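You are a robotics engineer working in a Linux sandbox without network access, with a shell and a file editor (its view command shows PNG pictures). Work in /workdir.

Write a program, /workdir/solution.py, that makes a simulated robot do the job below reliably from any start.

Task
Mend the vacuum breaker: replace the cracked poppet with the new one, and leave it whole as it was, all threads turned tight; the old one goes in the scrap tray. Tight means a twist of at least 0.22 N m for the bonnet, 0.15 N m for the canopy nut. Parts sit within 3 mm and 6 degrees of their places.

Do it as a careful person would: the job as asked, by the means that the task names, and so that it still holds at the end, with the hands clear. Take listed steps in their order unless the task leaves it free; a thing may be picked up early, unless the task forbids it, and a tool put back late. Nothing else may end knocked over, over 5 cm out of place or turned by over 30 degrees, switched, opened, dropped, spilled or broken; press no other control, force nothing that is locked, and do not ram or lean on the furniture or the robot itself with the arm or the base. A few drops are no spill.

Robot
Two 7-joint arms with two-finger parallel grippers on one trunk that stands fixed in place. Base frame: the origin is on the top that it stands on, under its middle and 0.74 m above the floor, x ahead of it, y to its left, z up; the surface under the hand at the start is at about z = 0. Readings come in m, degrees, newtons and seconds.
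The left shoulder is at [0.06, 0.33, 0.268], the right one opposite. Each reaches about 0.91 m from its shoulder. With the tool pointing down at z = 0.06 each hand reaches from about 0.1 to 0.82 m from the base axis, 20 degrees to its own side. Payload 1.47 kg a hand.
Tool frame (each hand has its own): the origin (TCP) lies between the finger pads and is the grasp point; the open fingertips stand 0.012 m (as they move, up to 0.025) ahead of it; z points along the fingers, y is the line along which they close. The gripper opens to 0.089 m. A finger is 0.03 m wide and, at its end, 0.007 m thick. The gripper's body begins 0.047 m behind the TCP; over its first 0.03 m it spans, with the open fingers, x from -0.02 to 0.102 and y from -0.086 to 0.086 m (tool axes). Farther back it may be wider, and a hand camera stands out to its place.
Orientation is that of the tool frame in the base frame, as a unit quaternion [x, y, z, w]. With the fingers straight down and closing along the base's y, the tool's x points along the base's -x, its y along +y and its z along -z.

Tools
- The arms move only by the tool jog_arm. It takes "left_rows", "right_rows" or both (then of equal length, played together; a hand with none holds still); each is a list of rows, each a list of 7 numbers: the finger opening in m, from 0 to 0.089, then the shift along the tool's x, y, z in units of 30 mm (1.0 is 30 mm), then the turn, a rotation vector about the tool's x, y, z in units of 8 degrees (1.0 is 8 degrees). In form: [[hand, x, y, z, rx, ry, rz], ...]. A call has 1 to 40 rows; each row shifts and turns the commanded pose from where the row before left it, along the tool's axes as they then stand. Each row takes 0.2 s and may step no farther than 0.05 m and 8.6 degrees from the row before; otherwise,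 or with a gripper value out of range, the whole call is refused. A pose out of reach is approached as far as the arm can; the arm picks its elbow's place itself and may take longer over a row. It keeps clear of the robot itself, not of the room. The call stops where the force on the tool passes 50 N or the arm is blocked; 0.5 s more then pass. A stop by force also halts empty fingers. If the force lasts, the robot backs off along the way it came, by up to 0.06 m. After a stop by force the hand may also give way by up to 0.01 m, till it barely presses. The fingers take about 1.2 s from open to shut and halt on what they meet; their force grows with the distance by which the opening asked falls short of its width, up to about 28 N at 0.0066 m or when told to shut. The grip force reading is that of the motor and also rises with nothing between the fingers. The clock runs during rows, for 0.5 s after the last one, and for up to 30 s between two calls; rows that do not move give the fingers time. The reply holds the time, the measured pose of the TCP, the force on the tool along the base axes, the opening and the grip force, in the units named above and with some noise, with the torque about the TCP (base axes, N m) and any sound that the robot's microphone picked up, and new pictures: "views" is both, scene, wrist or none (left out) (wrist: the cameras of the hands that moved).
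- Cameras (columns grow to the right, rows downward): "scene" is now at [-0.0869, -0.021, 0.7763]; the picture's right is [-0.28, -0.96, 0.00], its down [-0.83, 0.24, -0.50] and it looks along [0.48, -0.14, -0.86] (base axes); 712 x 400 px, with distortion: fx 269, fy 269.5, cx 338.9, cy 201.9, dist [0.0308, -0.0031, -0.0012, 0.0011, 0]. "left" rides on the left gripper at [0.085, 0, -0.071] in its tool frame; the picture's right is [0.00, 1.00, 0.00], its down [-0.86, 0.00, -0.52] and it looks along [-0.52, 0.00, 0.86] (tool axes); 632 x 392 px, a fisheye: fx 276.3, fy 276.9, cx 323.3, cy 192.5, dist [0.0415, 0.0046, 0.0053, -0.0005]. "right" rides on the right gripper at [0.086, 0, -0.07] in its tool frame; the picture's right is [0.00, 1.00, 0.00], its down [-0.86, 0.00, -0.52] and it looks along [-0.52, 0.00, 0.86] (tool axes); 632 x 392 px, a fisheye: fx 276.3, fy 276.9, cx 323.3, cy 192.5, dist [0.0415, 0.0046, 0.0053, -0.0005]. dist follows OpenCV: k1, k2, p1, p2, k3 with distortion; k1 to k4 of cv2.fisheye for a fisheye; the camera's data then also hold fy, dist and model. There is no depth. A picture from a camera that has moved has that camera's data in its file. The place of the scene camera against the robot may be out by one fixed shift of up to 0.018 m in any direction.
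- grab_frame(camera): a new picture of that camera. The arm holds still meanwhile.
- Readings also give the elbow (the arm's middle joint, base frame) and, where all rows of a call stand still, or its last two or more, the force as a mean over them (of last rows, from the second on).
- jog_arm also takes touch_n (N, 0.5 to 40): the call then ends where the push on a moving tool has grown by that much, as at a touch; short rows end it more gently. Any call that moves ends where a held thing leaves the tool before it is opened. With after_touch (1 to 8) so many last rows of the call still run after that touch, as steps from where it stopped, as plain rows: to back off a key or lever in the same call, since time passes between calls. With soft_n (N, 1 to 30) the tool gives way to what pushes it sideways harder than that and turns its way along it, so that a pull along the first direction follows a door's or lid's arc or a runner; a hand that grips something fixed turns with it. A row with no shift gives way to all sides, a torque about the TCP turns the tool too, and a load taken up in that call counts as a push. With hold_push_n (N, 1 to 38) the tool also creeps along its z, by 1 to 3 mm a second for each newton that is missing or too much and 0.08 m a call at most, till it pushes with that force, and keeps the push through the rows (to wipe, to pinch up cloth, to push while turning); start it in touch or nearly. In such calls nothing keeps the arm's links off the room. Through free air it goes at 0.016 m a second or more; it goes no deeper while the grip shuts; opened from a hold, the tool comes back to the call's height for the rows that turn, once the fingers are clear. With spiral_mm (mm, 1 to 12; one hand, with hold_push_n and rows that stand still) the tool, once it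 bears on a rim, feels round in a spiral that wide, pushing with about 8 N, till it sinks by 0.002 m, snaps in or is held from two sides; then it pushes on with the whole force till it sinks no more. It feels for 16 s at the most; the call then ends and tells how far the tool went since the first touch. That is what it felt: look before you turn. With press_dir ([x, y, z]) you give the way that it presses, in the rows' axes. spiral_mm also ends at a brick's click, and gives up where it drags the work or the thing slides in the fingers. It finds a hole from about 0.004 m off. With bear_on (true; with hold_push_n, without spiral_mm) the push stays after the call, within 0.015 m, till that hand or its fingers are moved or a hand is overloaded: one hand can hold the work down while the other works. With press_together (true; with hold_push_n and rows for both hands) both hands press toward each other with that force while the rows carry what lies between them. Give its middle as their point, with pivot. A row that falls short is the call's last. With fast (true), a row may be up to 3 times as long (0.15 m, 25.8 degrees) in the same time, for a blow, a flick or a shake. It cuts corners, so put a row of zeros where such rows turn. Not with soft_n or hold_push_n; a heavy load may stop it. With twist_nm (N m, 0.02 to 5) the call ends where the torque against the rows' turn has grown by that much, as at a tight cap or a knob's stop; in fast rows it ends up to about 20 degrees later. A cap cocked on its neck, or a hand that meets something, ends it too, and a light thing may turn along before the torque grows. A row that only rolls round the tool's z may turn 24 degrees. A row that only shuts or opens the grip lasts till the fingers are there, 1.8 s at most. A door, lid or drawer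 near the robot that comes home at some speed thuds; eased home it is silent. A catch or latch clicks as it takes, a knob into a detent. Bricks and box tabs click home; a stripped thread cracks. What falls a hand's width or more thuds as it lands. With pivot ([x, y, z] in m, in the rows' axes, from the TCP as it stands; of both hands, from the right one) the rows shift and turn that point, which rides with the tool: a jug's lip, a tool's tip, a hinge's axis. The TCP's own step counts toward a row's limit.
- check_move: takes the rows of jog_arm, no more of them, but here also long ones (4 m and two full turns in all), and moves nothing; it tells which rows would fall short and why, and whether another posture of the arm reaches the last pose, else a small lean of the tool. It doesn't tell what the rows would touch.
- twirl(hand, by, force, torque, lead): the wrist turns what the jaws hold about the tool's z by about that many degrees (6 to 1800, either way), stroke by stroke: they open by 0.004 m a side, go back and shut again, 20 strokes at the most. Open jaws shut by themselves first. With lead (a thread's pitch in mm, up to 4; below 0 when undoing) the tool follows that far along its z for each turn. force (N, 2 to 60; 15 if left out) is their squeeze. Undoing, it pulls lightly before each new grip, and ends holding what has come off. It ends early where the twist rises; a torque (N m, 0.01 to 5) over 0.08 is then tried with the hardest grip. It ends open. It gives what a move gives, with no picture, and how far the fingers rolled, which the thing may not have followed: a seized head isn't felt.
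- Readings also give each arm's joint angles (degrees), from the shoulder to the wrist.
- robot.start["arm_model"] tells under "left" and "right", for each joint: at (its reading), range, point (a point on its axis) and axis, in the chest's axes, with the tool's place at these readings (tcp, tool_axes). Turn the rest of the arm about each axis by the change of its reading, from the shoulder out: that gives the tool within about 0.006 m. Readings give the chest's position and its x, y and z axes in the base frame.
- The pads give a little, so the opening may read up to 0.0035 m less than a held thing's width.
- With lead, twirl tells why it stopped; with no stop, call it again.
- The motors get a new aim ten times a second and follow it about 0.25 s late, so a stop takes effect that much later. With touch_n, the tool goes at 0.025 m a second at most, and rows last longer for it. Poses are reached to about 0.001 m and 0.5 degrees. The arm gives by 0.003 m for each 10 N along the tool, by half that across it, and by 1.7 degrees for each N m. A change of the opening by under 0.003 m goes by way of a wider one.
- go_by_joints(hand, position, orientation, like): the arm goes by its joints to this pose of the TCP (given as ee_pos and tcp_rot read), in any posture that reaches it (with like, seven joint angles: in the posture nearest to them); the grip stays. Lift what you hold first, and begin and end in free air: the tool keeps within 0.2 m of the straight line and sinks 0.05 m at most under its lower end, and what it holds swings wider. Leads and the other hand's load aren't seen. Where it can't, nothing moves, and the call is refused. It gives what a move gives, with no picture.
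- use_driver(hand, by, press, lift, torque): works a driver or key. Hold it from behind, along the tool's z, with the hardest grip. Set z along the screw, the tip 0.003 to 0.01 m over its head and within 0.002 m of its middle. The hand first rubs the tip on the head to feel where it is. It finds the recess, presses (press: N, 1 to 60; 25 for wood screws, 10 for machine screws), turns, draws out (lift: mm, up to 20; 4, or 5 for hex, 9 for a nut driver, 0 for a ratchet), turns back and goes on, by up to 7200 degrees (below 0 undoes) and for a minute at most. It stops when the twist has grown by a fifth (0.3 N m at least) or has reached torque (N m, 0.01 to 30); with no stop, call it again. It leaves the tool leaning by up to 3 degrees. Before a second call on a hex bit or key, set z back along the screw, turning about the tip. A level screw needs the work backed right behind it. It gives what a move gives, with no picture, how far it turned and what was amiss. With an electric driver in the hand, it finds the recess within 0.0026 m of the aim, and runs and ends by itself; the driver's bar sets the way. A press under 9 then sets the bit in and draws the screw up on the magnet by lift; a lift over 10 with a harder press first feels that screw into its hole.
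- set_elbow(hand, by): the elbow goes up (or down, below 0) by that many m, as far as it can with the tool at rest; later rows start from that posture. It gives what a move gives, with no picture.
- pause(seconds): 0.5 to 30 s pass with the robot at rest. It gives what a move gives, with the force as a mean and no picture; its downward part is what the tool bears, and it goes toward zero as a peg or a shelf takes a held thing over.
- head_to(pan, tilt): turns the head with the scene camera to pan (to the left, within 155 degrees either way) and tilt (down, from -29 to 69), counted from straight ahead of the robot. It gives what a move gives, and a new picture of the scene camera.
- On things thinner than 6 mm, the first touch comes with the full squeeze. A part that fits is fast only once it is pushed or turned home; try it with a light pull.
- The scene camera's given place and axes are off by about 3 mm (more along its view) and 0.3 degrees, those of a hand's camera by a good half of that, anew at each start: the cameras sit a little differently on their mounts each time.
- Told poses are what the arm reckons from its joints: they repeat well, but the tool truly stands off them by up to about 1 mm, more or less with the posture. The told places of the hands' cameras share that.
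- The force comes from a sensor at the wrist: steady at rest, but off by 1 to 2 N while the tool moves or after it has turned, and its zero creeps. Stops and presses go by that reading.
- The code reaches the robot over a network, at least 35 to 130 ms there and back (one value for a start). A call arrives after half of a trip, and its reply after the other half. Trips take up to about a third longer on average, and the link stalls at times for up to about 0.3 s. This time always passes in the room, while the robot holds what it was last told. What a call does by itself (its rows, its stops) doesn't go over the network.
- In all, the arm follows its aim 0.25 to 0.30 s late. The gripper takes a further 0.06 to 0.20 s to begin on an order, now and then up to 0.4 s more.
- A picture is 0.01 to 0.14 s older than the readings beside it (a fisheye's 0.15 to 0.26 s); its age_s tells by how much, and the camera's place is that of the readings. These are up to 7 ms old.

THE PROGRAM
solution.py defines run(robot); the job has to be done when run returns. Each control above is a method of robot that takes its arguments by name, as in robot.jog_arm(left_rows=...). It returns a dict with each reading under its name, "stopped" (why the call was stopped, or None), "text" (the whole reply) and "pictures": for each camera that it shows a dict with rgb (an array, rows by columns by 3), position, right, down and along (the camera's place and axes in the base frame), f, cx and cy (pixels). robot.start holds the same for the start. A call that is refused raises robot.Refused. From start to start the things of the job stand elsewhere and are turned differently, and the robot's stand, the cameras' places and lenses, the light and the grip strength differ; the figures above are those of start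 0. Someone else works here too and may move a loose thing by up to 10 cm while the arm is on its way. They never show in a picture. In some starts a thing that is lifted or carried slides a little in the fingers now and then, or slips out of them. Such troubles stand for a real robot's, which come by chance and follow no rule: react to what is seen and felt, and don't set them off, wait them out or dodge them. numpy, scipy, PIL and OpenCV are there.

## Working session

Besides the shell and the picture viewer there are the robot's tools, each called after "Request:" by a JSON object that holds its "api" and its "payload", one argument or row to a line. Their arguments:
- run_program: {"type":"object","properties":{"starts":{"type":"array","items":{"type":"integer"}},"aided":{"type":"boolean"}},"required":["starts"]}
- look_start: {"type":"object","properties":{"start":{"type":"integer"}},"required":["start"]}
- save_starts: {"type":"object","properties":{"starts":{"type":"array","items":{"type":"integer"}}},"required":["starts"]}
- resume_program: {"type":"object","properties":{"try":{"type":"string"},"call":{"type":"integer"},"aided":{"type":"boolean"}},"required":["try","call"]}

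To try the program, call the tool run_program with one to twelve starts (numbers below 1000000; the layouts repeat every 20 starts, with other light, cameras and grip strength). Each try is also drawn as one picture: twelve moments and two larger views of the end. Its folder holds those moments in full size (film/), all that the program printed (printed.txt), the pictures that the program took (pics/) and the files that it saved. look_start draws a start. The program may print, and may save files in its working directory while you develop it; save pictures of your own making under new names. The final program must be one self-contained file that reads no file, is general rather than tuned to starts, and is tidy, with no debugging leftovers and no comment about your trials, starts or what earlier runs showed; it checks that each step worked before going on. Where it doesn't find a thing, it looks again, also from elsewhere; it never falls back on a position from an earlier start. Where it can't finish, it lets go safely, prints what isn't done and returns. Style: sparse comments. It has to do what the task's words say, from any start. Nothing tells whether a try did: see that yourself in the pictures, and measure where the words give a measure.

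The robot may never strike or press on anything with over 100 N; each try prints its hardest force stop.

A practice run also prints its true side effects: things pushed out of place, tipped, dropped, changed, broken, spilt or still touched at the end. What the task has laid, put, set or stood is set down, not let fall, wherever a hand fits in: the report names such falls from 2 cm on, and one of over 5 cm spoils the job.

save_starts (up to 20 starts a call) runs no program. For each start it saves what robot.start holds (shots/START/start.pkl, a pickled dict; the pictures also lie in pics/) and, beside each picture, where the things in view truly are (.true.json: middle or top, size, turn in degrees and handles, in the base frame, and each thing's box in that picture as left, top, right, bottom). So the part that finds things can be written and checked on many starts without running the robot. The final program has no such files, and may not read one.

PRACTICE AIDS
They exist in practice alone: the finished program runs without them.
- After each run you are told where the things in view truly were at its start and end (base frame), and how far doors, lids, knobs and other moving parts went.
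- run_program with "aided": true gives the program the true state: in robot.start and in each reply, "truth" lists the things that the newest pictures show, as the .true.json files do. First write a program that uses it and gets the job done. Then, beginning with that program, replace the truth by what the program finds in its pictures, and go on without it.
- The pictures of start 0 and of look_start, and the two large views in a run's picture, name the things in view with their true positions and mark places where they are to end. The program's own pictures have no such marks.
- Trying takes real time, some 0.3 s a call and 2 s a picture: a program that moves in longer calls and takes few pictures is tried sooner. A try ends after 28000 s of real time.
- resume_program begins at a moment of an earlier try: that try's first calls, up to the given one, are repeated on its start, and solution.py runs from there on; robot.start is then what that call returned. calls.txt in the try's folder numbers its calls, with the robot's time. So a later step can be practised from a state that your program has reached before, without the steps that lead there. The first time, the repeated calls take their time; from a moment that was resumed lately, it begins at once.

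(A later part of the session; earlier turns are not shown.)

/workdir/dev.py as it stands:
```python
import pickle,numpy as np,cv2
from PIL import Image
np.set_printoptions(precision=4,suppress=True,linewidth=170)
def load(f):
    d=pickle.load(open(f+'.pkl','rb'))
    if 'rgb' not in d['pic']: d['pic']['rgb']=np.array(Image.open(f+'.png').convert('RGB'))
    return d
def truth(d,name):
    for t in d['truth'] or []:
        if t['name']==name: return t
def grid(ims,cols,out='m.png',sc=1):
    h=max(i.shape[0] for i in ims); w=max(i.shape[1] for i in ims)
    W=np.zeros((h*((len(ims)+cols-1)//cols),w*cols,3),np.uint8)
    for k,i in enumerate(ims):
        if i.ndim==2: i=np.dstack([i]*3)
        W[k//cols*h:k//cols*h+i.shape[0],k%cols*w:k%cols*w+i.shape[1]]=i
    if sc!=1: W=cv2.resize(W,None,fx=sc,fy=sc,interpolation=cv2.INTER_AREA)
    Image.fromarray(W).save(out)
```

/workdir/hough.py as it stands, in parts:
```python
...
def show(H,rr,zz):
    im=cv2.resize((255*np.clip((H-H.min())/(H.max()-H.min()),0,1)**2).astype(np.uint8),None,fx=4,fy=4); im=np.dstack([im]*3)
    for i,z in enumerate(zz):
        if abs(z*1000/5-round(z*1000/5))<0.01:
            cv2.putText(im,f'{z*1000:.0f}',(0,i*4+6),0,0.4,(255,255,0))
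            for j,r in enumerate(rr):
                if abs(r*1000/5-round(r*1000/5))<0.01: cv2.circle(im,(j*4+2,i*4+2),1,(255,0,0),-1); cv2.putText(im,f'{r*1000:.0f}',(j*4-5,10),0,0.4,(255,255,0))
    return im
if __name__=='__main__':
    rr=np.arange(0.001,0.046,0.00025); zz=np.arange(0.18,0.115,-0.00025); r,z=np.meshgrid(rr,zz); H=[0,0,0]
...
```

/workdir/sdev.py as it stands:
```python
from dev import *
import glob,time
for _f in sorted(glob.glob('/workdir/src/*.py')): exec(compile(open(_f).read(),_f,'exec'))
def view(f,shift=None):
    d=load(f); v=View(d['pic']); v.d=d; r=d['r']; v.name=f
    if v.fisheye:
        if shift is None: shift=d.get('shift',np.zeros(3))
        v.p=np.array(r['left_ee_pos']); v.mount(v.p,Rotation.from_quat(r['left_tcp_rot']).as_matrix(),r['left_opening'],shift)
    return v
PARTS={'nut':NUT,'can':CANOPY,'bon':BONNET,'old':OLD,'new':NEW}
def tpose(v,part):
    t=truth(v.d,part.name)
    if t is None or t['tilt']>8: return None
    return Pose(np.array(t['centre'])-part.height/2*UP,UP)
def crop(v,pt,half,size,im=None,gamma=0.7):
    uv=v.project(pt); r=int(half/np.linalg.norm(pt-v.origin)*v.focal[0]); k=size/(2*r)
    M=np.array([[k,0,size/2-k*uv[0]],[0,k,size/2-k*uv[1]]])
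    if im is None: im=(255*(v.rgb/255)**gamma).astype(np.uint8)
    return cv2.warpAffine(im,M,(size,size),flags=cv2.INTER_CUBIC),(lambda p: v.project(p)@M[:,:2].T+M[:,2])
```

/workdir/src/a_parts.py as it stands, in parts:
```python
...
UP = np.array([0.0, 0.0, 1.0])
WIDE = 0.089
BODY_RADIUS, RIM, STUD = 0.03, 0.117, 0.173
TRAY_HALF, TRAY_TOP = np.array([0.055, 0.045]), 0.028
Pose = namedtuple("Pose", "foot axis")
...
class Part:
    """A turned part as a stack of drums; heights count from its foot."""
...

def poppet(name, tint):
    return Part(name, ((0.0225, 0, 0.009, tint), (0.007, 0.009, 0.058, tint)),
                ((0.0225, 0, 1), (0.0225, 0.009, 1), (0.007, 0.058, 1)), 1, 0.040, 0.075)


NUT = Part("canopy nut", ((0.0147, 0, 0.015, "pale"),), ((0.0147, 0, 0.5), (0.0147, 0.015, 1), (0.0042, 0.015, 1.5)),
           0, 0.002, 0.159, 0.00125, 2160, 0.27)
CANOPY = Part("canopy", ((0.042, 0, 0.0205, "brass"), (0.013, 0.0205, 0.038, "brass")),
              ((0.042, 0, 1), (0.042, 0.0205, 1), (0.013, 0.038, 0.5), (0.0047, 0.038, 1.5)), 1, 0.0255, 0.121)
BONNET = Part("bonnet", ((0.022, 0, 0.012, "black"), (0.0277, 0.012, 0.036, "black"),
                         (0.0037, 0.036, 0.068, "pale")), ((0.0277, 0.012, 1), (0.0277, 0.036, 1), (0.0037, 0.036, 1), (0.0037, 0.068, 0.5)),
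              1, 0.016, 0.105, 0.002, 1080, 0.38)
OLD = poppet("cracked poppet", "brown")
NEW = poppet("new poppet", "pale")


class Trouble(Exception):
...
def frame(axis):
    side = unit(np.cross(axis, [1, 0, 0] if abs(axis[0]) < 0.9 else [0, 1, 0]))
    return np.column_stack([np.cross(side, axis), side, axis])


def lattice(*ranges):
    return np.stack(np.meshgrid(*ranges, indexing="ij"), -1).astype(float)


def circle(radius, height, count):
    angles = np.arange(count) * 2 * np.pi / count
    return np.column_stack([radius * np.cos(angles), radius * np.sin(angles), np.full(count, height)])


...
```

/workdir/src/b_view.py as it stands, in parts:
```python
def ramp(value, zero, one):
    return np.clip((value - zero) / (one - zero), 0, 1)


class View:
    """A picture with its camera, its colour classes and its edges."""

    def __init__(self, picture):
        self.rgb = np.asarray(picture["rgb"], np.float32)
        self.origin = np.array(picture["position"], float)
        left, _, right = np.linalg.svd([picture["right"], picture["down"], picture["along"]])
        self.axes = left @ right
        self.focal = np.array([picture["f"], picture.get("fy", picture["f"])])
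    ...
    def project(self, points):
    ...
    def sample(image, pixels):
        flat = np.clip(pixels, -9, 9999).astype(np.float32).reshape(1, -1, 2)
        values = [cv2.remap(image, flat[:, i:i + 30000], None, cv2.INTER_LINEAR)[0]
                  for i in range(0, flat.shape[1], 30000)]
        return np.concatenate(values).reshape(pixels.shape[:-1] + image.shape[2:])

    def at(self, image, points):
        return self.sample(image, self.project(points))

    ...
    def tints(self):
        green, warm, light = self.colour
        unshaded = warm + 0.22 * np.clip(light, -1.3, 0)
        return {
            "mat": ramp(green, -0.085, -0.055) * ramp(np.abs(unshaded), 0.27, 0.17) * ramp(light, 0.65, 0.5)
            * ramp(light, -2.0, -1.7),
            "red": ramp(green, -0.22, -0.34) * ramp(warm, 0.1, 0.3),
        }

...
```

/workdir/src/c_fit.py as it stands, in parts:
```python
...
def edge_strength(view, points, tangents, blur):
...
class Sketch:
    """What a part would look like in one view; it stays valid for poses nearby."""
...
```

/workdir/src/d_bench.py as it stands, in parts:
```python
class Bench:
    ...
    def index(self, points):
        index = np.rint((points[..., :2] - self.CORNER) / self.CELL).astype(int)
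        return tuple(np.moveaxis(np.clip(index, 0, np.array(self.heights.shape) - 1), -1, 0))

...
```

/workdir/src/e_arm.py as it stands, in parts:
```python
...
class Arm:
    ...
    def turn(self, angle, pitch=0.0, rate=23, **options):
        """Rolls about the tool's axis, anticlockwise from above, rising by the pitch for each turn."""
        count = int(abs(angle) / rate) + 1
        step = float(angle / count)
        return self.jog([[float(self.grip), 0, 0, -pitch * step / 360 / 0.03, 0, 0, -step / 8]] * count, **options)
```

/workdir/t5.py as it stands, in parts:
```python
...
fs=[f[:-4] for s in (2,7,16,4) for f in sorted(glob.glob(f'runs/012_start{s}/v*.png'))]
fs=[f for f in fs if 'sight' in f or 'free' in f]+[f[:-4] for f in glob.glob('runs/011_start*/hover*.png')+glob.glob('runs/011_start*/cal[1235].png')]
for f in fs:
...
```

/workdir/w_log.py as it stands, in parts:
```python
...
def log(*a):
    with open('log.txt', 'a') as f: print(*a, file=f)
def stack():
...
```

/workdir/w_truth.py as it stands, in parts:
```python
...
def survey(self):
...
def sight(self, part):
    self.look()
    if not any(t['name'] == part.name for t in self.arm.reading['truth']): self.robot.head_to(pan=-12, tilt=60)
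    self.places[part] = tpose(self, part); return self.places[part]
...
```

```bash
cd /workdir && python - <<'E'
s=open('src/b_view.py').read()
s=s.replace('''        return {
            "mat"''','''        grey = band(green, -0.26, -0.18, -0.08, -0.045) * band(warm, -0.25, -0.12, 0.5, 0.65)
        glare = ramp(self.rgb[..., 0], 225, 250)
        return {
            "pale": grey * ramp(light, -1.3, -0.7),
            "black": np.maximum(grey * ramp(light, 0.2, -0.3), ramp(light, -1.4, -1.8)),
            "brass": np.maximum(ramp(green, -0.09, -0.04) * ramp(unshaded, 0.25, 0.4), 0.6 * glare),
            "brown": band(green, -0.32, -0.22, -0.06, -0.02) * ramp(warm, 0.35, 0.5),
            "mat"''').replace('''ramp(light, 0.65, 0.5)
            * ramp(light, -2.0, -1.7)''','''band(light, -2, -1.7, 0.5, 0.65)''').replace('''class View:''','''def band(value, zero, low, high, end):
    return ramp(value, zero, low) * ramp(value, end, high)


class View:''').replace("return np.clip((value - zero) / (one - zero), 0, 1)","return np.clip((value - zero) / (one - zero), 0, 1).astype(np.float32)")
open('src/b_view.py','w').write(s)
E
cat >> src/c_fit.py <<'E'

    def colour_match(self, feet):
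        """For each place: how well the part's colours fill its shape and end there, and the share in view."""
        view = self.view
        inner, outer = view.project(feet[:, None] + self.inside), view.project(feet[:, None] + self.border)
        shown, around = view.sample(view.clear, inner) * self.weights, view.sample(view.clear, outer)
        fits = sum((self.tints == tint) * view.sample(view.tints[tint], inner) for tint in set(self.tints))
        filled = np.sum(shown * fits, 1) / (shown.sum(1) + 1e-6)
        spilt = np.sum(around * view.sample(view.tints[self.main_tint], outer), 1) / (around.sum(1) + 1e-6)
        return filled * (1 - spilt), shown.sum(1) / self.weights.sum()

    def edge_match(self, foot, blur, turn=np.eye(3)):
        strength = edge_strength(self.view, foot + self.edges @ turn.T, self.tangents @ turn.T, blur)
        return strength @ self.edge_weights / (self.edge_weights.sum() + 5)


def climb(score, size, step=1.5, blurs=(2.4, 0.8)):
    """Maximises score(values, blur) from zero, first on blurred edges and then on sharp ones."""
    values = np.zeros(size)
    for blur in blurs:
        simplex = values + np.vstack([np.zeros(size), np.eye(size)]) * step * blur / 2.4
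        values = minimize(lambda trial: -score(trial, blur), values, method="Nelder-Mead",
                          options={"initial_simplex": simplex, "xatol": 0.04, "fatol": 1e-3}).x
    return values


def calibrate(views, breaker):
    """The breaker's axis and the error of the camera's place, from views all round the whole breaker."""
    sketches = [(Sketch(part, Pose(breaker + part.seat * UP, UP), view), part)
                for view in views for part in (NUT, CANOPY)]

    def score(values, blur):
        axis, shift = breaker + [*values[:2] / 1000, 0], values[2:] / 1000
        return np.mean([sketch.edge_match(axis + part.seat * UP - sketch.view.tool @ shift, blur)
                        for sketch, part in sketches])

    values = climb(score, 5)
    return breaker + [*values[:2] / 1000, 0], values[2:] / 1000, score(values, 0.8)
E
cat > t6.py <<'E'
from sdev import *
import sys
from hough import show
out={}
rr=np.arange(0.001,0.046,0.00025); zz=np.arange(0.18,0.115,-0.00025); H=[0,0]
def hough(v,c,rr,zz,lo,hi,n=14):
    a0=np.arctan2(*(v.origin-c)[1::-1]); a=np.radians(np.linspace(lo,hi,n)); a=a0+np.concatenate([a,-a])
    z,r,a=np.meshgrid(zz,rr,a,indexing='ij'); P=c+np.stack([r*np.cos(a),r*np.sin(a),z],-1).reshape(-1,3); T=np.stack([-np.sin(a),np.cos(a),0*a],-1).reshape(-1,3)
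    return (edge_strength(v,P,T,0.8)*v.at(v.clear,P)).reshape(a.shape).mean(2)
if __name__=='__main__':
  for d in sorted(glob.glob('runs/011_start*')+glob.glob('runs/012_start*')):
    fs=sorted(glob.glob(d+'/cal*.png')) or sorted(glob.glob(d+'/v*survey.png'))[1:8]
    V=[view(f[:-4],np.zeros(3)) for f in fs]; c=np.array(truth(V[0].d,'canopy')['centre'])*[1,1,0]
    t=time.time(); a,sh,sc=calibrate(V,c); t=time.time()-t
    a2,sh2,_=calibrate(V[:4],c+[0.002,-0.002,0]); a3,sh3,_=calibrate(V[4:],c+[-0.001,0.001,0])
    print(d[5:],((a-c)*1e3)[:2].round(2),(sh*1e3).round(2),round(sc,2),round(t,1),'|',((a2-a)*1e3)[:2].round(2),((sh2-sh)*1e3).round(2),((a3-a)*1e3)[:2].round(2),((sh3-sh)*1e3).round(2)); out[d]=(a,sh)
    if len(sys.argv)>1:
      for v in V[3:]:
        v.origin=v.origin+v.tool@sh
        for k,(lo,hi) in enumerate([(0,80),(80,180)]): H[k]=H[k]+hough(v,a,rr,zz,lo,hi,6)
  pickle.dump(out,open('cal.pkl','wb'))
  if len(sys.argv)>1: grid([show(h,rr,zz) for h in (H[0],H[0]+H[1])],2,sc=0.9)
E
python t6.py 1
```

```text
011_start0 [0.34 1.52] [-2.42  0.11  0.09] 0.53 0.5 | [-0.08 -0.01] [ 0.2  -0.05 -0.53] [0.19 0.12] [ 0.23  0.03 -0.15]
011_start11 [-0.24  1.08] [-1.75 -0.18  0.9 ] 0.54 0.4 | [0.1  0.02] [ 0.31  0.1  -1.05] [-0.04  0.01] [-0.17 -0.02  0.28]
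011_start16 [0.47 0.36] [-0.36  0.79 -2.01] 0.53 0.4 | [-0.01  0.04] [-0.17  0.08  0.23] [0.15 0.04] [ 0.22 -0.09 -0.01]
011_start17 [-0.82  1.19] [ 2.05  0.37 -5.01] 0.51 0.4 | [0.07 0.1 ] [-0.08 -0.06  0.09] [-0.05 -0.25] [ 0.32  0.12 -0.29]
011_start18 [-0.73 -0.04] [ 1.51 -1.   -0.08] 0.48 0.5 | [-0.    0.19] [ 0.09  0.12 -0.28] [ 0.05 -0.09] [-0.03 -0.02 -0.03]
011_start2 [-0.94 -0.49] [-0.87  0.31 -0.06] 0.53 0.5 | [-0.01 -0.06] [-0.13  0.18  0.03] [ 0.07 -0.03] [ 0.24 -0.04 -0.11]
011_start3 [-0.56  0.59] [-0.12 -0.22 -0.31] 0.54 0.5 | [-0.08  0.22] [-0.18  0.23 -0.07] [-0.01  0.  ] [-0.12 -0.06  0.25]
011_start4 [1.54 0.54] [ 0.83 -0.96  0.78] 0.52 0.5 | [-0.07 -0.03] [0.01 0.03 0.01] [ 0.02 -0.1 ] [-0.04 -0.12  0.04]
011_start5 [-0.5   1.24] [-0.61 -0.47  0.47] 0.52 0.4 | [ 0.05 -0.06] [-0.29  0.22  0.45] [0.08 0.03] [ 0.11 -0.31 -0.09]
011_start7 [0.95 0.12] [-1.3  -0.89 -1.57] 0.53 0.5 | [-0.23 -0.19] [ 0.34  0.17 -1.1 ] [0.13 0.09] [ 0.03 -0.25  0.18]
011_start8 [-1.16 -0.08] [ 2.95  0.99 -5.19] 0.5 0.4 | [-0.03 -0.06] [ 0.03  0.17 -0.19] [-0.03 -0.04] [ 0.37 -0.31 -0.31]
011_start9 [1.69 0.39] [ 0.61 -0.78  0.45] 0.52 0.3 | [ 0.01 -0.07] [-0.02  0.17 -0.15] [0.02 0.1 ] [ 0.21  0.03 -0.01]
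012_start16 [0.66 0.28] [-0.36  0.87 -1.78] 0.53 0.4 | [-0.12 -0.09] [-0.05  0.05 -0.39] [0.05 0.11] [ 0.33 -0.03 -0.34]
012_start2 [-0.94 -0.5 ] [-1.04  0.42  0.09] 0.53 0.5 | [-0.04 -0.  ] [-0.09  0.05 -0.12] [ 0.11 -0.02] [ 0.37  0.02 -0.34]
012_start4 [1.53 0.42] [ 0.75 -1.05  0.83] 0.52 0.4 | [-0.18 -0.  ] [ 0.12  0.08 -0.11] [0.1  0.03] [ 0.   -0.08 -0.  ]
012_start7 [1.04 0.07] [-1.03 -0.85 -1.89] 0.54 0.5 | [-0.02 -0.05] [-0.28  0.05  0.28] [-0.03  0.07] [-0.08  0.01  0.29]
```

View /workdir/m.png

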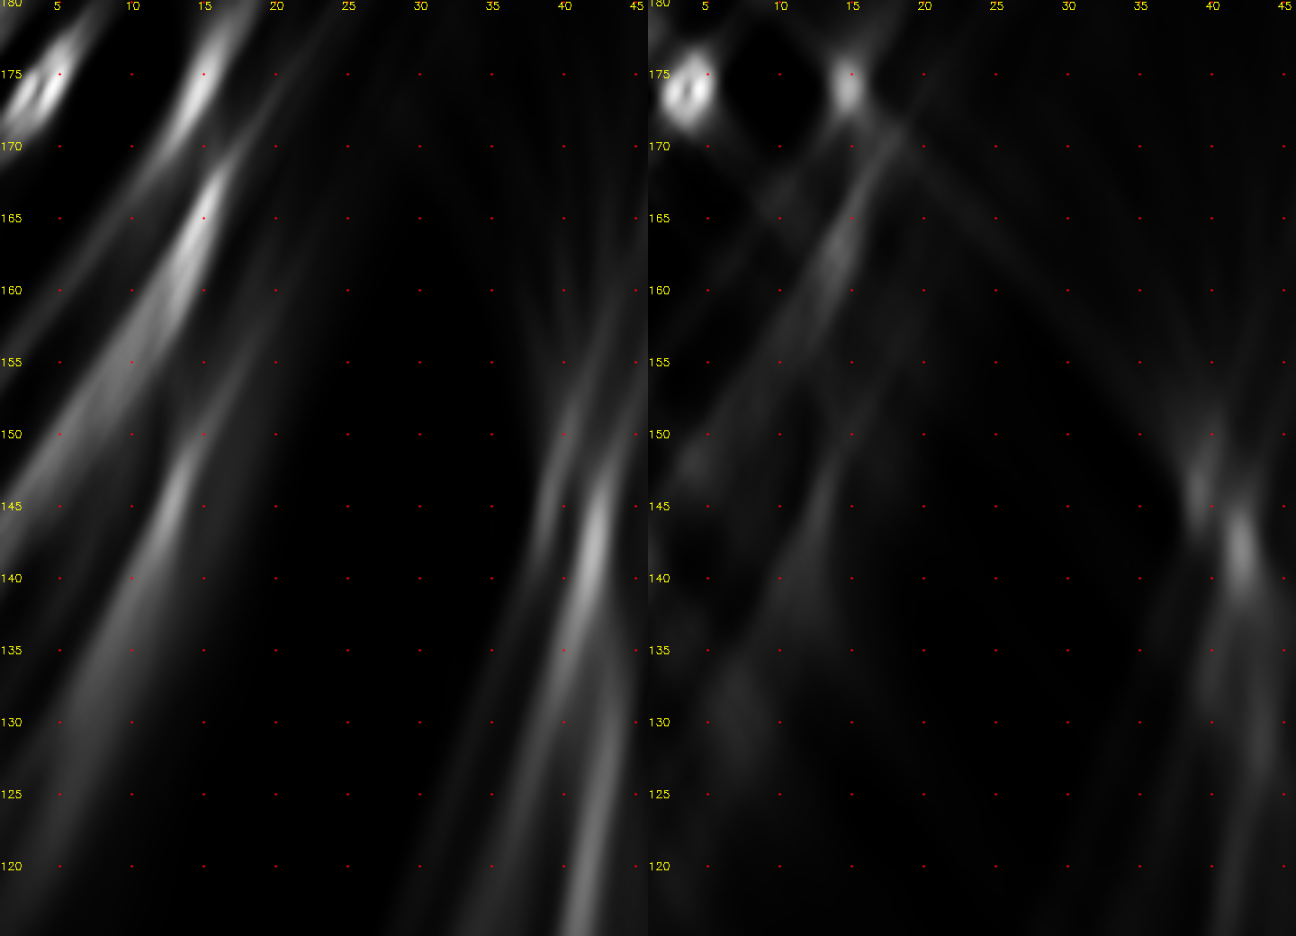

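```bash
cd /workdir && cat > t7.py <<'E'
from sdev import *
import re,ast
cal=pickle.load(open('cal.pkl','rb'))
for s in (2,4,7,16):
    d=f'runs/012_start{s}'; a=cal[d][0]; R=[]; prev=None
    for l in open(d+'/log.txt'):
        m=re.match(r'\d+ \S+ (\S+) (\S+) (\[.*?\]) q7 (\S+) F (\[.*?\]) Tz (\S+) o (\S+)',l)
        if not m: continue
        cur=(m[1],m[2],np.array(ast.literal_eval(m[3])),float(m[4]),np.array(ast.literal_eval(m[5])),float(m[7]))
        if prev and 'regrip.set_grip' in cur[1] and cur[5]<prev[5]-0.005:
            yaw=np.radians(cur[3]-3+np.degrees(np.arctan2(a[1]-.33,a[0]-.06))+180); y=np.array([-np.sin(yaw),np.cos(yaw),0])
            R.append((cur[0]=='nut',cur[3]>0,(prev[2]-a)@y*1e3,(cur[2]-a)@y*1e3,(cur[4]-prev[4])@y,(a.round(2)-[0,0.003,0]-a)@y*1e3))
        prev=cur
    R=np.array(R)
    for n in (1,0):
      for q in (0,1):
        r=R[(R[:,0]==n)&(R[:,1]==q)]; k=np.polyfit(r[:,2],r[:,3],1); f=np.polyfit(r[:,2],r[:,4],1)
        print(s,'nut' if n else 'bon',q,len(r),'before %.2f±%.2f after %.2f±%.2f'%(r[:,2].mean(),r[:,2].std(),r[:,3].mean(),r[:,3].std()),'slope %.2f fix %.2f'%(k[0],k[1]/(1-k[0])),'F0 at %.2f k %.1f'%(-f[1]/f[0],f[0]),'truth at %.2f'%r[:,5].mean())
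E
python t7.py
cat > t8.py <<'E'
from t6 import *
cal=pickle.load(open('cal.pkl','rb')); ims=[]
for k,pat,top,bot in (('can','can_take_off',0.163,0.115),('bon','bon_unscrew|bon_take_off-unsc|bon_screw',0.176,0.108),('old','old_take_off-grip|new_.p',0.137,0.07)):
    H=0; zz=np.arange(top,bot,-0.00025); r=rr[:130]
    for s in (2,4,7,16):
        d=f'runs/012_start{s}'; a,sh=cal[d]
        for f in glob.glob(d+'/v*.png'):
            import re
            if re.search(pat,f) and 'inspect' not in f:
                v=view(f[:-4],sh); H=H+hough(v,a,r,zz,0,180,16)
    ims.append(show(np.sqrt(H),r,zz))
grid(ims,3,sc=0.85)
E
python t8.py
```

```text
2 nut 0 7 before 0.48±0.47 after 0.69±0.12 slope 0.03 fix 0.69 F0 at 0.57 k -1.3 truth at 0.70
2 nut 1 736 before 1.01±0.40 after 1.17±0.12 slope 0.11 fix 1.19 F0 at 1.23 k -1.1 truth at 0.99
2 bon 0 3 before 0.73±0.78 after 0.58±0.20 slope 0.26 fix 0.52 F0 at 0.09 k -0.9 truth at 0.72
2 bon 1 1028 before 1.02±0.34 after 1.19±0.12 slope 0.11 fix 1.21 F0 at 1.25 k -1.0 truth at 0.99
4 nut 0 7 before -0.80±0.34 after -0.63±0.10 slope 0.20 fix -0.58 F0 at -0.56 k -1.8 truth at -0.75
4 nut 1 905 before -1.52±0.41 after -1.37±0.12 slope 0.12 fix -1.36 F0 at -1.28 k -1.1 truth at -1.57
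4 bon 0 3 before -0.76±0.40 after -0.75±0.07 slope 0.07 fix -0.75 F0 at -0.37 k -1.5 truth at -0.84
4 bon 1 670 before -1.60±0.39 after -1.37±0.12 slope 0.06 fix -1.35 F0 at -1.32 k -1.1 truth at -1.56
7 nut 0 7 before -0.05±0.38 after -0.06±0.11 slope 0.19 fix -0.06 F0 at -0.01 k -2.0 truth at -0.25
7 nut 1 368 before -1.04±0.35 after -1.11±0.12 slope 0.13 fix -1.12 F0 at -1.17 k -1.1 truth at -1.04
7 bon 0 3 before -0.10±0.13 after -0.27±0.08 slope -0.14 fix -0.24 F0 at -0.13 k -0.6 truth at -0.40
7 bon 1 1090 before -1.05±0.32 after -1.13±0.12 slope 0.12 fix -1.14 F0 at -1.24 k -0.8 truth at -1.04
16 nut 0 7 before -0.52±0.32 after -0.78±0.12 slope 0.25 fix -0.87 F0 at -1.12 k -1.1 truth at -0.47
16 nut 1 1084 before -0.71±0.47 after -1.16±0.13 slope 0.09 fix -1.21 F0 at -1.44 k -1.0 truth at -0.69
16 bon 0 3 before -0.37±0.16 after -0.84±0.03 slope -0.06 fix -0.82 F0 at -0.57 k -1.1 truth at -0.52
16 bon 1 1017 before -0.70±0.46 after -1.20±0.12 slope 0.06 fix -1.23 F0 at -1.48 k -1.2 truth at -0.68
```

View /workdir/m.png

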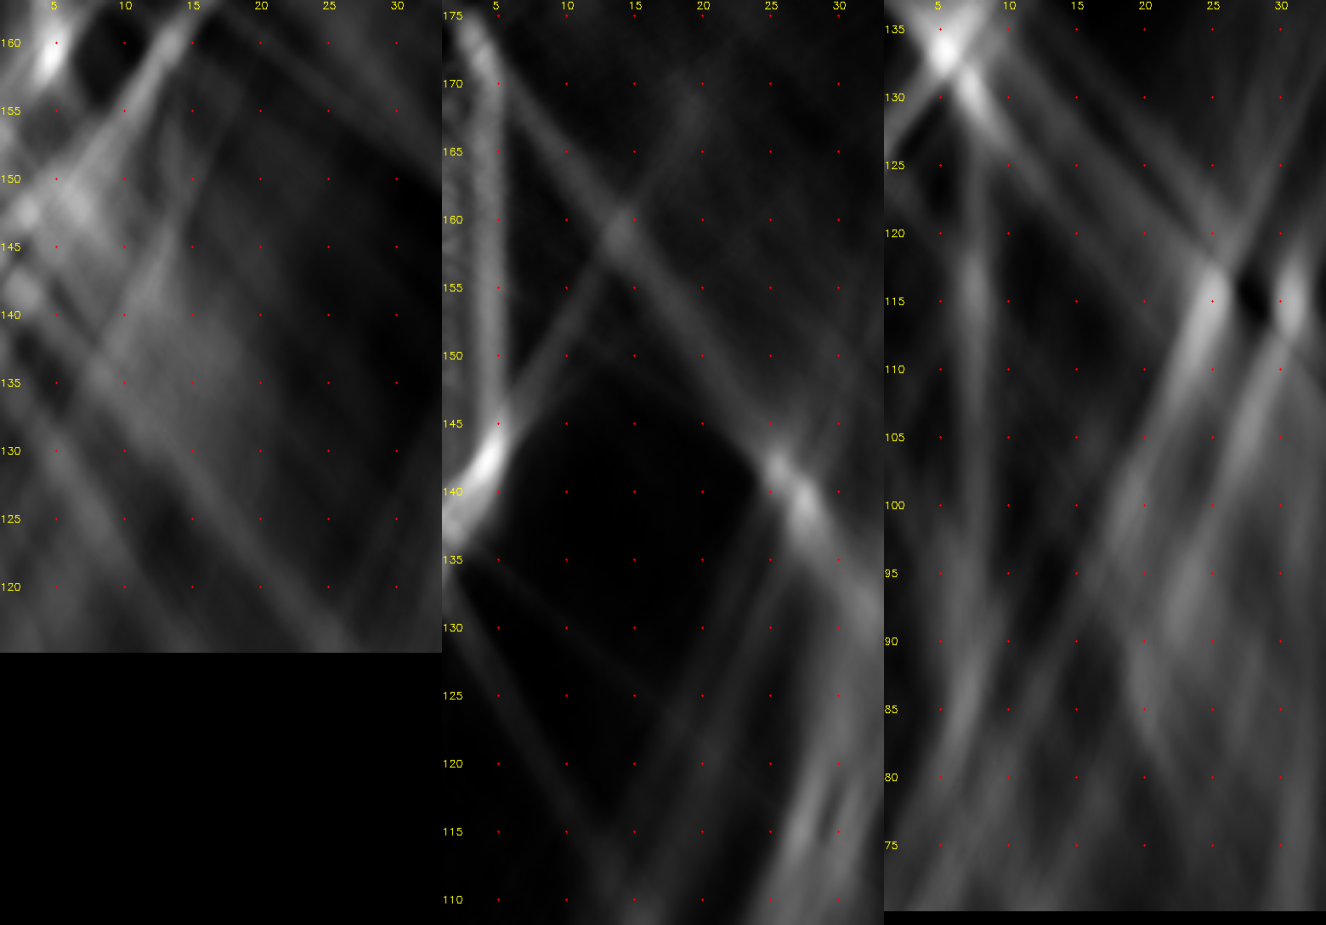

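```bash
cd /workdir && python - <<'E'
s=open('/workdir/src/a_parts.py').read()
a=s.index('def poppet('); b=s.index('OLD = poppet')
s=s[:a]+'''def poppet(name, tint):
    return Part(name, drums=((0.0225, 0, 0.009, tint), (0.007, 0.009, 0.056, tint), (0.0053, 0.056, 0.058, tint)),
                rings=((0.0225, 0, 1), (0.0225, 0.009, 1), (0.007, 0.056, 0.7), (0.0053, 0.058, 0.7)),
                gripped=1, hold=0.04, seat=0.075)


NUT = Part("canopy nut", drums=((0.0147, 0, 0.015, "pale"),),
           rings=((0.0147, 0.004, 0.7), (0.0147, 0.015, 1), (0.0043, 0.015, 1.5)),
           gripped=0, hold=0.0025, seat=0.159, pitch=0.00125, thread=2160, torque=0.28)
CANOPY = Part("canopy", drums=((0.042, 0, 0.0208, "brass"), (0.013, 0.0208, 0.038, "brass")),
              rings=((0.042, 0, 0.7), (0.042, 0.0208, 1), (0.013, 0.038, 0.7), (0.0046, 0.038, 1.5)),
              gripped=1, hold=0.026, seat=0.121)
BONNET = Part("bonnet", drums=((0.023, 0, 0.011, "black"), (0.0275, 0.011, 0.0345, "black"), (0.004, 0.0345, 0.068, "pale")),
              rings=((0.0275, 0.011, 1), (0.0275, 0.0345, 1), (0.0255, 0.037, 0.5), (0.0043, 0.037, 1), (0.0033, 0.068, 0.3)),
              gripped=1, hold=0.016, seat=0.105, pitch=0.002, thread=1080, torque=0.4)
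'''+s[b:]
s=s.replace("0.03, 0.117, 0.173","0.031, 0.116, 0.173")
open('/workdir/src/a_parts.py','w').write(s)
E
cat >> src/c_fit.py <<'E'


Find = namedtuple("Find", "score pose colour edge")


def colour_score(sketches, feet):
    match, shown = np.swapaxes([sketch.colour_match(feet) for sketch in sketches], 0, 1)
    return np.sum(match * shown ** 2, 0) / (np.sum(shown ** 2, 0) + 0.05)


def refine(part, views, pose, shifts=np.eye(3)[:2], turns=(), step=2.0):
    """Fits the part's edges, letting it shift along and turn about the given directions."""
    moves = np.array([[*shift / 1000, 0, 0, 0] for shift in shifts] + [[0, 0, 0, *turn / 30] for turn in turns])
    sketches = [Sketch(part, pose, view) for view in views]
    weights = np.array([sketch.edge_weights.sum() for sketch in sketches]) + 1e-6
    middle = pose.axis * part.height / 2

    def placed(values):
        move = values @ moves
        turn = cv2.Rodrigues(move[3:])[0]
        return pose.foot + move[:3] + middle - turn @ middle, turn

    def score(values, blur):
        foot, turn = placed(values)
        return np.average([sketch.edge_match(foot, blur, turn) for sketch in sketches], weights=weights)

    values = climb(score, len(moves), step)
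    foot, turn = placed(values)
    pose = Pose(foot, turn @ pose.axis)
    colour, edge = colour_score([Sketch(part, pose, view) for view in views], foot[None])[0], score(values, 0.8)
    return Find(edge * (colour + 0.15), pose, colour, edge)


def scan(part, views, feet, axis=UP, count=3):
    """The best few of the places by colour, as (score, pose)."""
    core = pose_points(part, axis)
    tint = part.drums[0][3]
    hints = [view.at(view.tints[tint] * view.clear, feet[:, None] + core).mean(1) for view in views]
    feet = feet[np.max(hints, 0) > 0.3]
    scores = np.zeros(len(feet))
    tiles = np.floor(feet[:, :2] / 0.04) @ [1, 1000]
    for tile in np.unique(tiles):
        here = tiles == tile
        pose = Pose(feet[here].mean(0), axis)
        scores[here] = colour_score([Sketch(part, pose, view) for view in views], feet[here])
    best = []
    while len(best) < count and scores.max(initial=0) > 0.1:
        foot = feet[scores.argmax()]
        best.append((scores.max(), Pose(foot, axis)))
        scores[np.linalg.norm(feet - foot, axis=1) < 0.6 * part.radius] = 0
    return best


def pose_points(part, axis):
    radius, _, top, _ = max(part.drums)
    return circle(0.65 * radius, top, 8) @ frame(axis).T


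def disc(centre, radius, spacing=0.003):
    steps = np.arange(-int(radius / spacing), int(radius / spacing) + 1) * spacing
    offsets = lattice(steps, steps, [0]).reshape(-1, 3)
    return centre + offsets[np.linalg.norm(offsets, axis=1) <= radius]


def locate(part, views, feet, count=3):
    """Upright fits at the given places, best first."""
    finds = [refine(part, views, pose) for _, pose in scan(part, views, feet, UP, count)]
    return sorted(finds, key=lambda find: -find.score)
E
cat >> sdev.py <<'E'
import os,re
CAL=pickle.load(open('/workdir/cal.pkl','rb')) if os.path.exists('/workdir/cal.pkl') else {}
def cview(f):
    f=f[:-4] if f.endswith('.png') else f; d=os.path.dirname(f)
    if d not in CAL:
        v=view(f); v.origin=v.origin+v.d.get('offset',0)*v.fisheye; return v
    a,sh=CAL[d]; v=view(f,sh)
    if v.fisheye: v.origin=v.origin+(a.round(2)-[0,0.003,0]-a)
    return v
E
cat > t9.py <<'E'
from t6 import *
ims=[]
for k,top in (('nut',0.02),('can',0.04),('bon',0.04),('new',0.02)):
    part=PARTS[k]; H=0; zz=np.arange(top,-0.006,-0.00025); r=rr[:int(part.radius*4000)+12]
    fs=sorted(glob.glob(f'runs/012_start*/v*_{k}_*-sight.png'))
    if k=='new': fs+=sorted(glob.glob('runs/011_start*/hover00.png'))
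    for f in fs:
        v=cview(f); p=tpose(v,part)
        if p is None: continue
        t=time.time(); F=locate(part,[v],disc(p.foot*(1-UP)+[0.001,0.001,0],0.12),5); t=time.time()-t
        o=[x for x in F if np.linalg.norm(x.pose.foot-p.foot)>0.02]
        print(f[5:-4],(v.tool.T@(F[0].pose.foot-p.foot)*1e3)[:2].round(1),'%.2f c%.2f e%.2f'%(F[0].score,*F[0][2:]),'| %.2f c%.2f e%.2f'%(o[0].score,*o[0][2:]) if o else '','%.1fs'%t)
        H=H+hough(v,F[0].pose.foot,r,zz,0,120,16)
    ims.append(show(H,r,zz))
grid(ims,2)
E
python t9.py
```

```text
012_start16/v121_nut_park-sight [0.2 0.6] 0.50 c0.83 e0.52  0.1s
012_start16/v7344_nut_seize-sight [0.2 0.3] 0.50 c0.83 e0.51  0.1s
012_start16/v7349_nut_seize-sight [0.1 0.4] 0.49 c0.83 e0.50 | 0.11 c0.44 e0.18 0.1s
012_start2/v122_nut_park-sight [ 0.2 -0.2] 0.31 c0.72 e0.35 | 0.11 c0.48 e0.17 0.1s
012_start2/v6786_nut_seize-sight [-0.3 -0.2] 0.33 c0.75 e0.37 | 0.06 c0.43 e0.11 0.1s
012_start2/v6791_nut_seize-sight [-0.1 -0.1] 0.43 c0.68 e0.52 | 0.06 c0.43 e0.11 0.1s
012_start4/v120_nut_park-sight [0.6 0.5] 0.54 c0.75 e0.60 | 0.25 c0.67 e0.30 0.1s
012_start4/v4630_nut_seize-sight [0.8 0.4] 0.50 c0.68 e0.60 | 0.16 c0.47 e0.26 0.1s
012_start4/v4635_nut_seize-sight [0.5 0.5] 0.39 c0.46 e0.63 | 0.18 c0.44 e0.31 0.1s
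012_start7/v123_nut_park-sight [ 0.2 -0.5] 0.39 c0.66 e0.49 | 0.07 c0.37 e0.13 0.1s
012_start7/v6981_nut_seize-sight [ 0.2 -0.5] 0.36 c0.71 e0.42 | 0.11 c0.39 e0.21 0.1s
012_start7/v6986_nut_seize-sight [-0.1 -0.3] 0.20 c0.43 e0.34 | 0.17 c0.38 e0.31 0.1s
012_start16/v141_can_park-sight [ 0.1 -0.1] 0.45 c0.93 e0.42 | 0.09 c0.46 e0.15 0.1s
012_start16/v7319_can_seize-sight [-0.1  0.2] 0.53 c0.93 e0.49 | 0.09 c0.44 e0.15 0.1s
012_start16/v7324_can_seize-sight [-0.1  0.3] 0.31 c0.91 e0.29 | 0.08 c0.43 e0.14 0.1s
012_start2/v142_can_park-sight [0.4 0.2] 0.37 c0.92 e0.35 | 0.10 c0.45 e0.16 0.1s
012_start2/v6764_can_seize-sight [-0.6  0.2] 0.47 c0.92 e0.44 | 0.09 c0.44 e0.15 0.1s
012_start2/v6769_can_seize-sight [-0.6  0.5] 0.46 c0.90 e0.44 | 0.07 c0.44 e0.12 0.1s
012_start4/v140_can_park-sight [-0.2 -0.7] 0.67 c0.91 e0.63 | 0.11 c0.44 e0.18 0.1s
012_start4/v4602_can_seize-sight [0.8 0.6] 0.65 c0.93 e0.60 | 0.08 c0.45 e0.13 0.1s
012_start4/v4607_can_seize-sight [0.6 0.7] 0.64 c0.91 e0.61 | 0.08 c0.43 e0.14 0.1s
012_start7/v143_can_park-sight [ 0.6 -0.1] 0.51 c0.92 e0.48 | 0.10 c0.45 e0.16 0.1s
012_start7/v6956_can_seize-sight [-0.2  0.4] 0.53 c0.94 e0.49 | 0.08 c0.39 e0.14 0.1s
012_start7/v6961_can_seize-sight [-0.4  0.5] 0.40 c0.89 e0.38 | 0.09 c0.44 e0.15 0.1s
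012_start16/v192_bon_park-sight [0.  0.5] 0.39 c0.87 e0.38 | 0.09 c0.37 e0.17 0.1s
012_start16/v243_bon_seize-sight [-0.4  0.3] 0.33 c0.86 e0.33 | 0.11 c0.43 e0.20 0.1s
012_start16/v248_bon_seize-sight [-0.2  0.6] 0.20 c0.73 e0.23 | 0.10 c0.59 e0.14 0.1s
012_start2/v195_bon_park-sight [-0.5  0.2] 0.26 c0.76 e0.29 | 0.11 c0.41 e0.20 0.1s
012_start2/v244_bon_seize-sight [-0.2  0.8] 0.42 c0.77 e0.46 | 0.14 c0.48 e0.22 0.1s
012_start2/v249_bon_seize-sight [-0.2  0.6] 0.32 c0.65 e0.41 | 0.07 c0.38 e0.13 0.1s
012_start4/v192_bon_park-sight [0.3 0.1] 0.55 c0.87 e0.54 | 0.05 c0.34 e0.09 0.1s
012_start4/v243_bon_seize-sight [ 0.3 -0.2] 0.47 c0.88 e0.45 | 0.12 c0.46 e0.19 0.1s
012_start4/v248_bon_seize-sight [ 0.6 -0.5] 0.44 c0.81 e0.46 | 0.07 c0.46 e0.12 0.1s
012_start7/v196_bon_park-sight [0.3 0.3] 0.39 c0.92 e0.36 | 0.13 c0.54 e0.19 0.1s
012_start7/v247_bon_seize-sight [0.3 0.2] 0.39 c0.92 e0.37 | 0.16 c0.55 e0.23 0.1s
012_start7/v252_bon_seize-sight [-0.1  0.3] 0.28 c0.68 e0.33 | 0.13 c0.44 e0.23 0.1s
012_start16/v218_new_seize-sight [-0.7  0. ] 0.52 c0.87 e0.51 | 0.09 c0.47 e0.15 0.1s
012_start16/v223_new_seize-sight [-1.1  0.1] 0.46 c0.85 e0.46 | 0.09 c0.41 e0.16 0.1s
012_start2/v219_new_seize-sight [0.4 0.2] 0.41 c0.90 e0.39 | 0.11 c0.36 e0.21 0.1s
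012_start2/v224_new_seize-sight [0.4 0.2] 0.34 c0.82 e0.36 | 0.15 c0.49 e0.24 0.1s
012_start4/v218_new_seize-sight [-0.2  0. ] 0.49 c0.84 e0.49 | 0.21 c0.44 e0.35 0.1s
012_start4/v223_new_seize-sight [0.2 0.1] 0.45 c0.81 e0.47 | 0.06 c0.39 e0.11 0.1s
012_start7/v222_new_seize-sight [ 0.2 -0.4] 0.63 c0.92 e0.58 | 0.09 c0.40 e0.16 0.1s
012_start7/v227_new_seize-sight [ 0.6 -0. ] 0.55 c0.92 e0.51 | 0.06 c0.33 e0.13 0.1s
011_start0/hover00 [0.6 0.3] 0.59 c0.91 e0.55 | 0.11 c0.41 e0.19 0.1s
011_start11/hover00 [-0.6 -0.6] 0.67 c0.89 e0.64 | 0.17 c0.41 e0.30 0.1s
011_start16/hover00 [-0.7 -0.1] 0.59 c0.91 e0.55 | 0.10 c0.45 e0.16 0.1s
011_start17/hover00 [-0.4  0.3] 0.59 c0.90 e0.56 | 0.11 c0.36 e0.22 0.1s
011_start18/hover00 [-1.1 -0.2] 0.53 c0.90 e0.50 | 0.23 c0.68 e0.28 0.1s
011_start2/hover00 [0.5 0. ] 0.46 c0.90 e0.44 | 0.07 c0.29 e0.15 0.1s
011_start3/hover00 [ 0.3 -0.3] 0.60 c0.90 e0.57 | 0.02 c0.29 e0.05 0.1s
011_start5/hover00 [ 0.1 -0.2] 0.61 c0.89 e0.58 | 0.09 c0.42 e0.16 0.1s
011_start7/hover00 [ 0.4 -0.1] 0.64 c0.92 e0.60  0.1s
011_start8/hover00 [-0.4 -0.3] 0.62 c0.91 e0.59 | 0.05 c0.39 e0.09 0.1s
```

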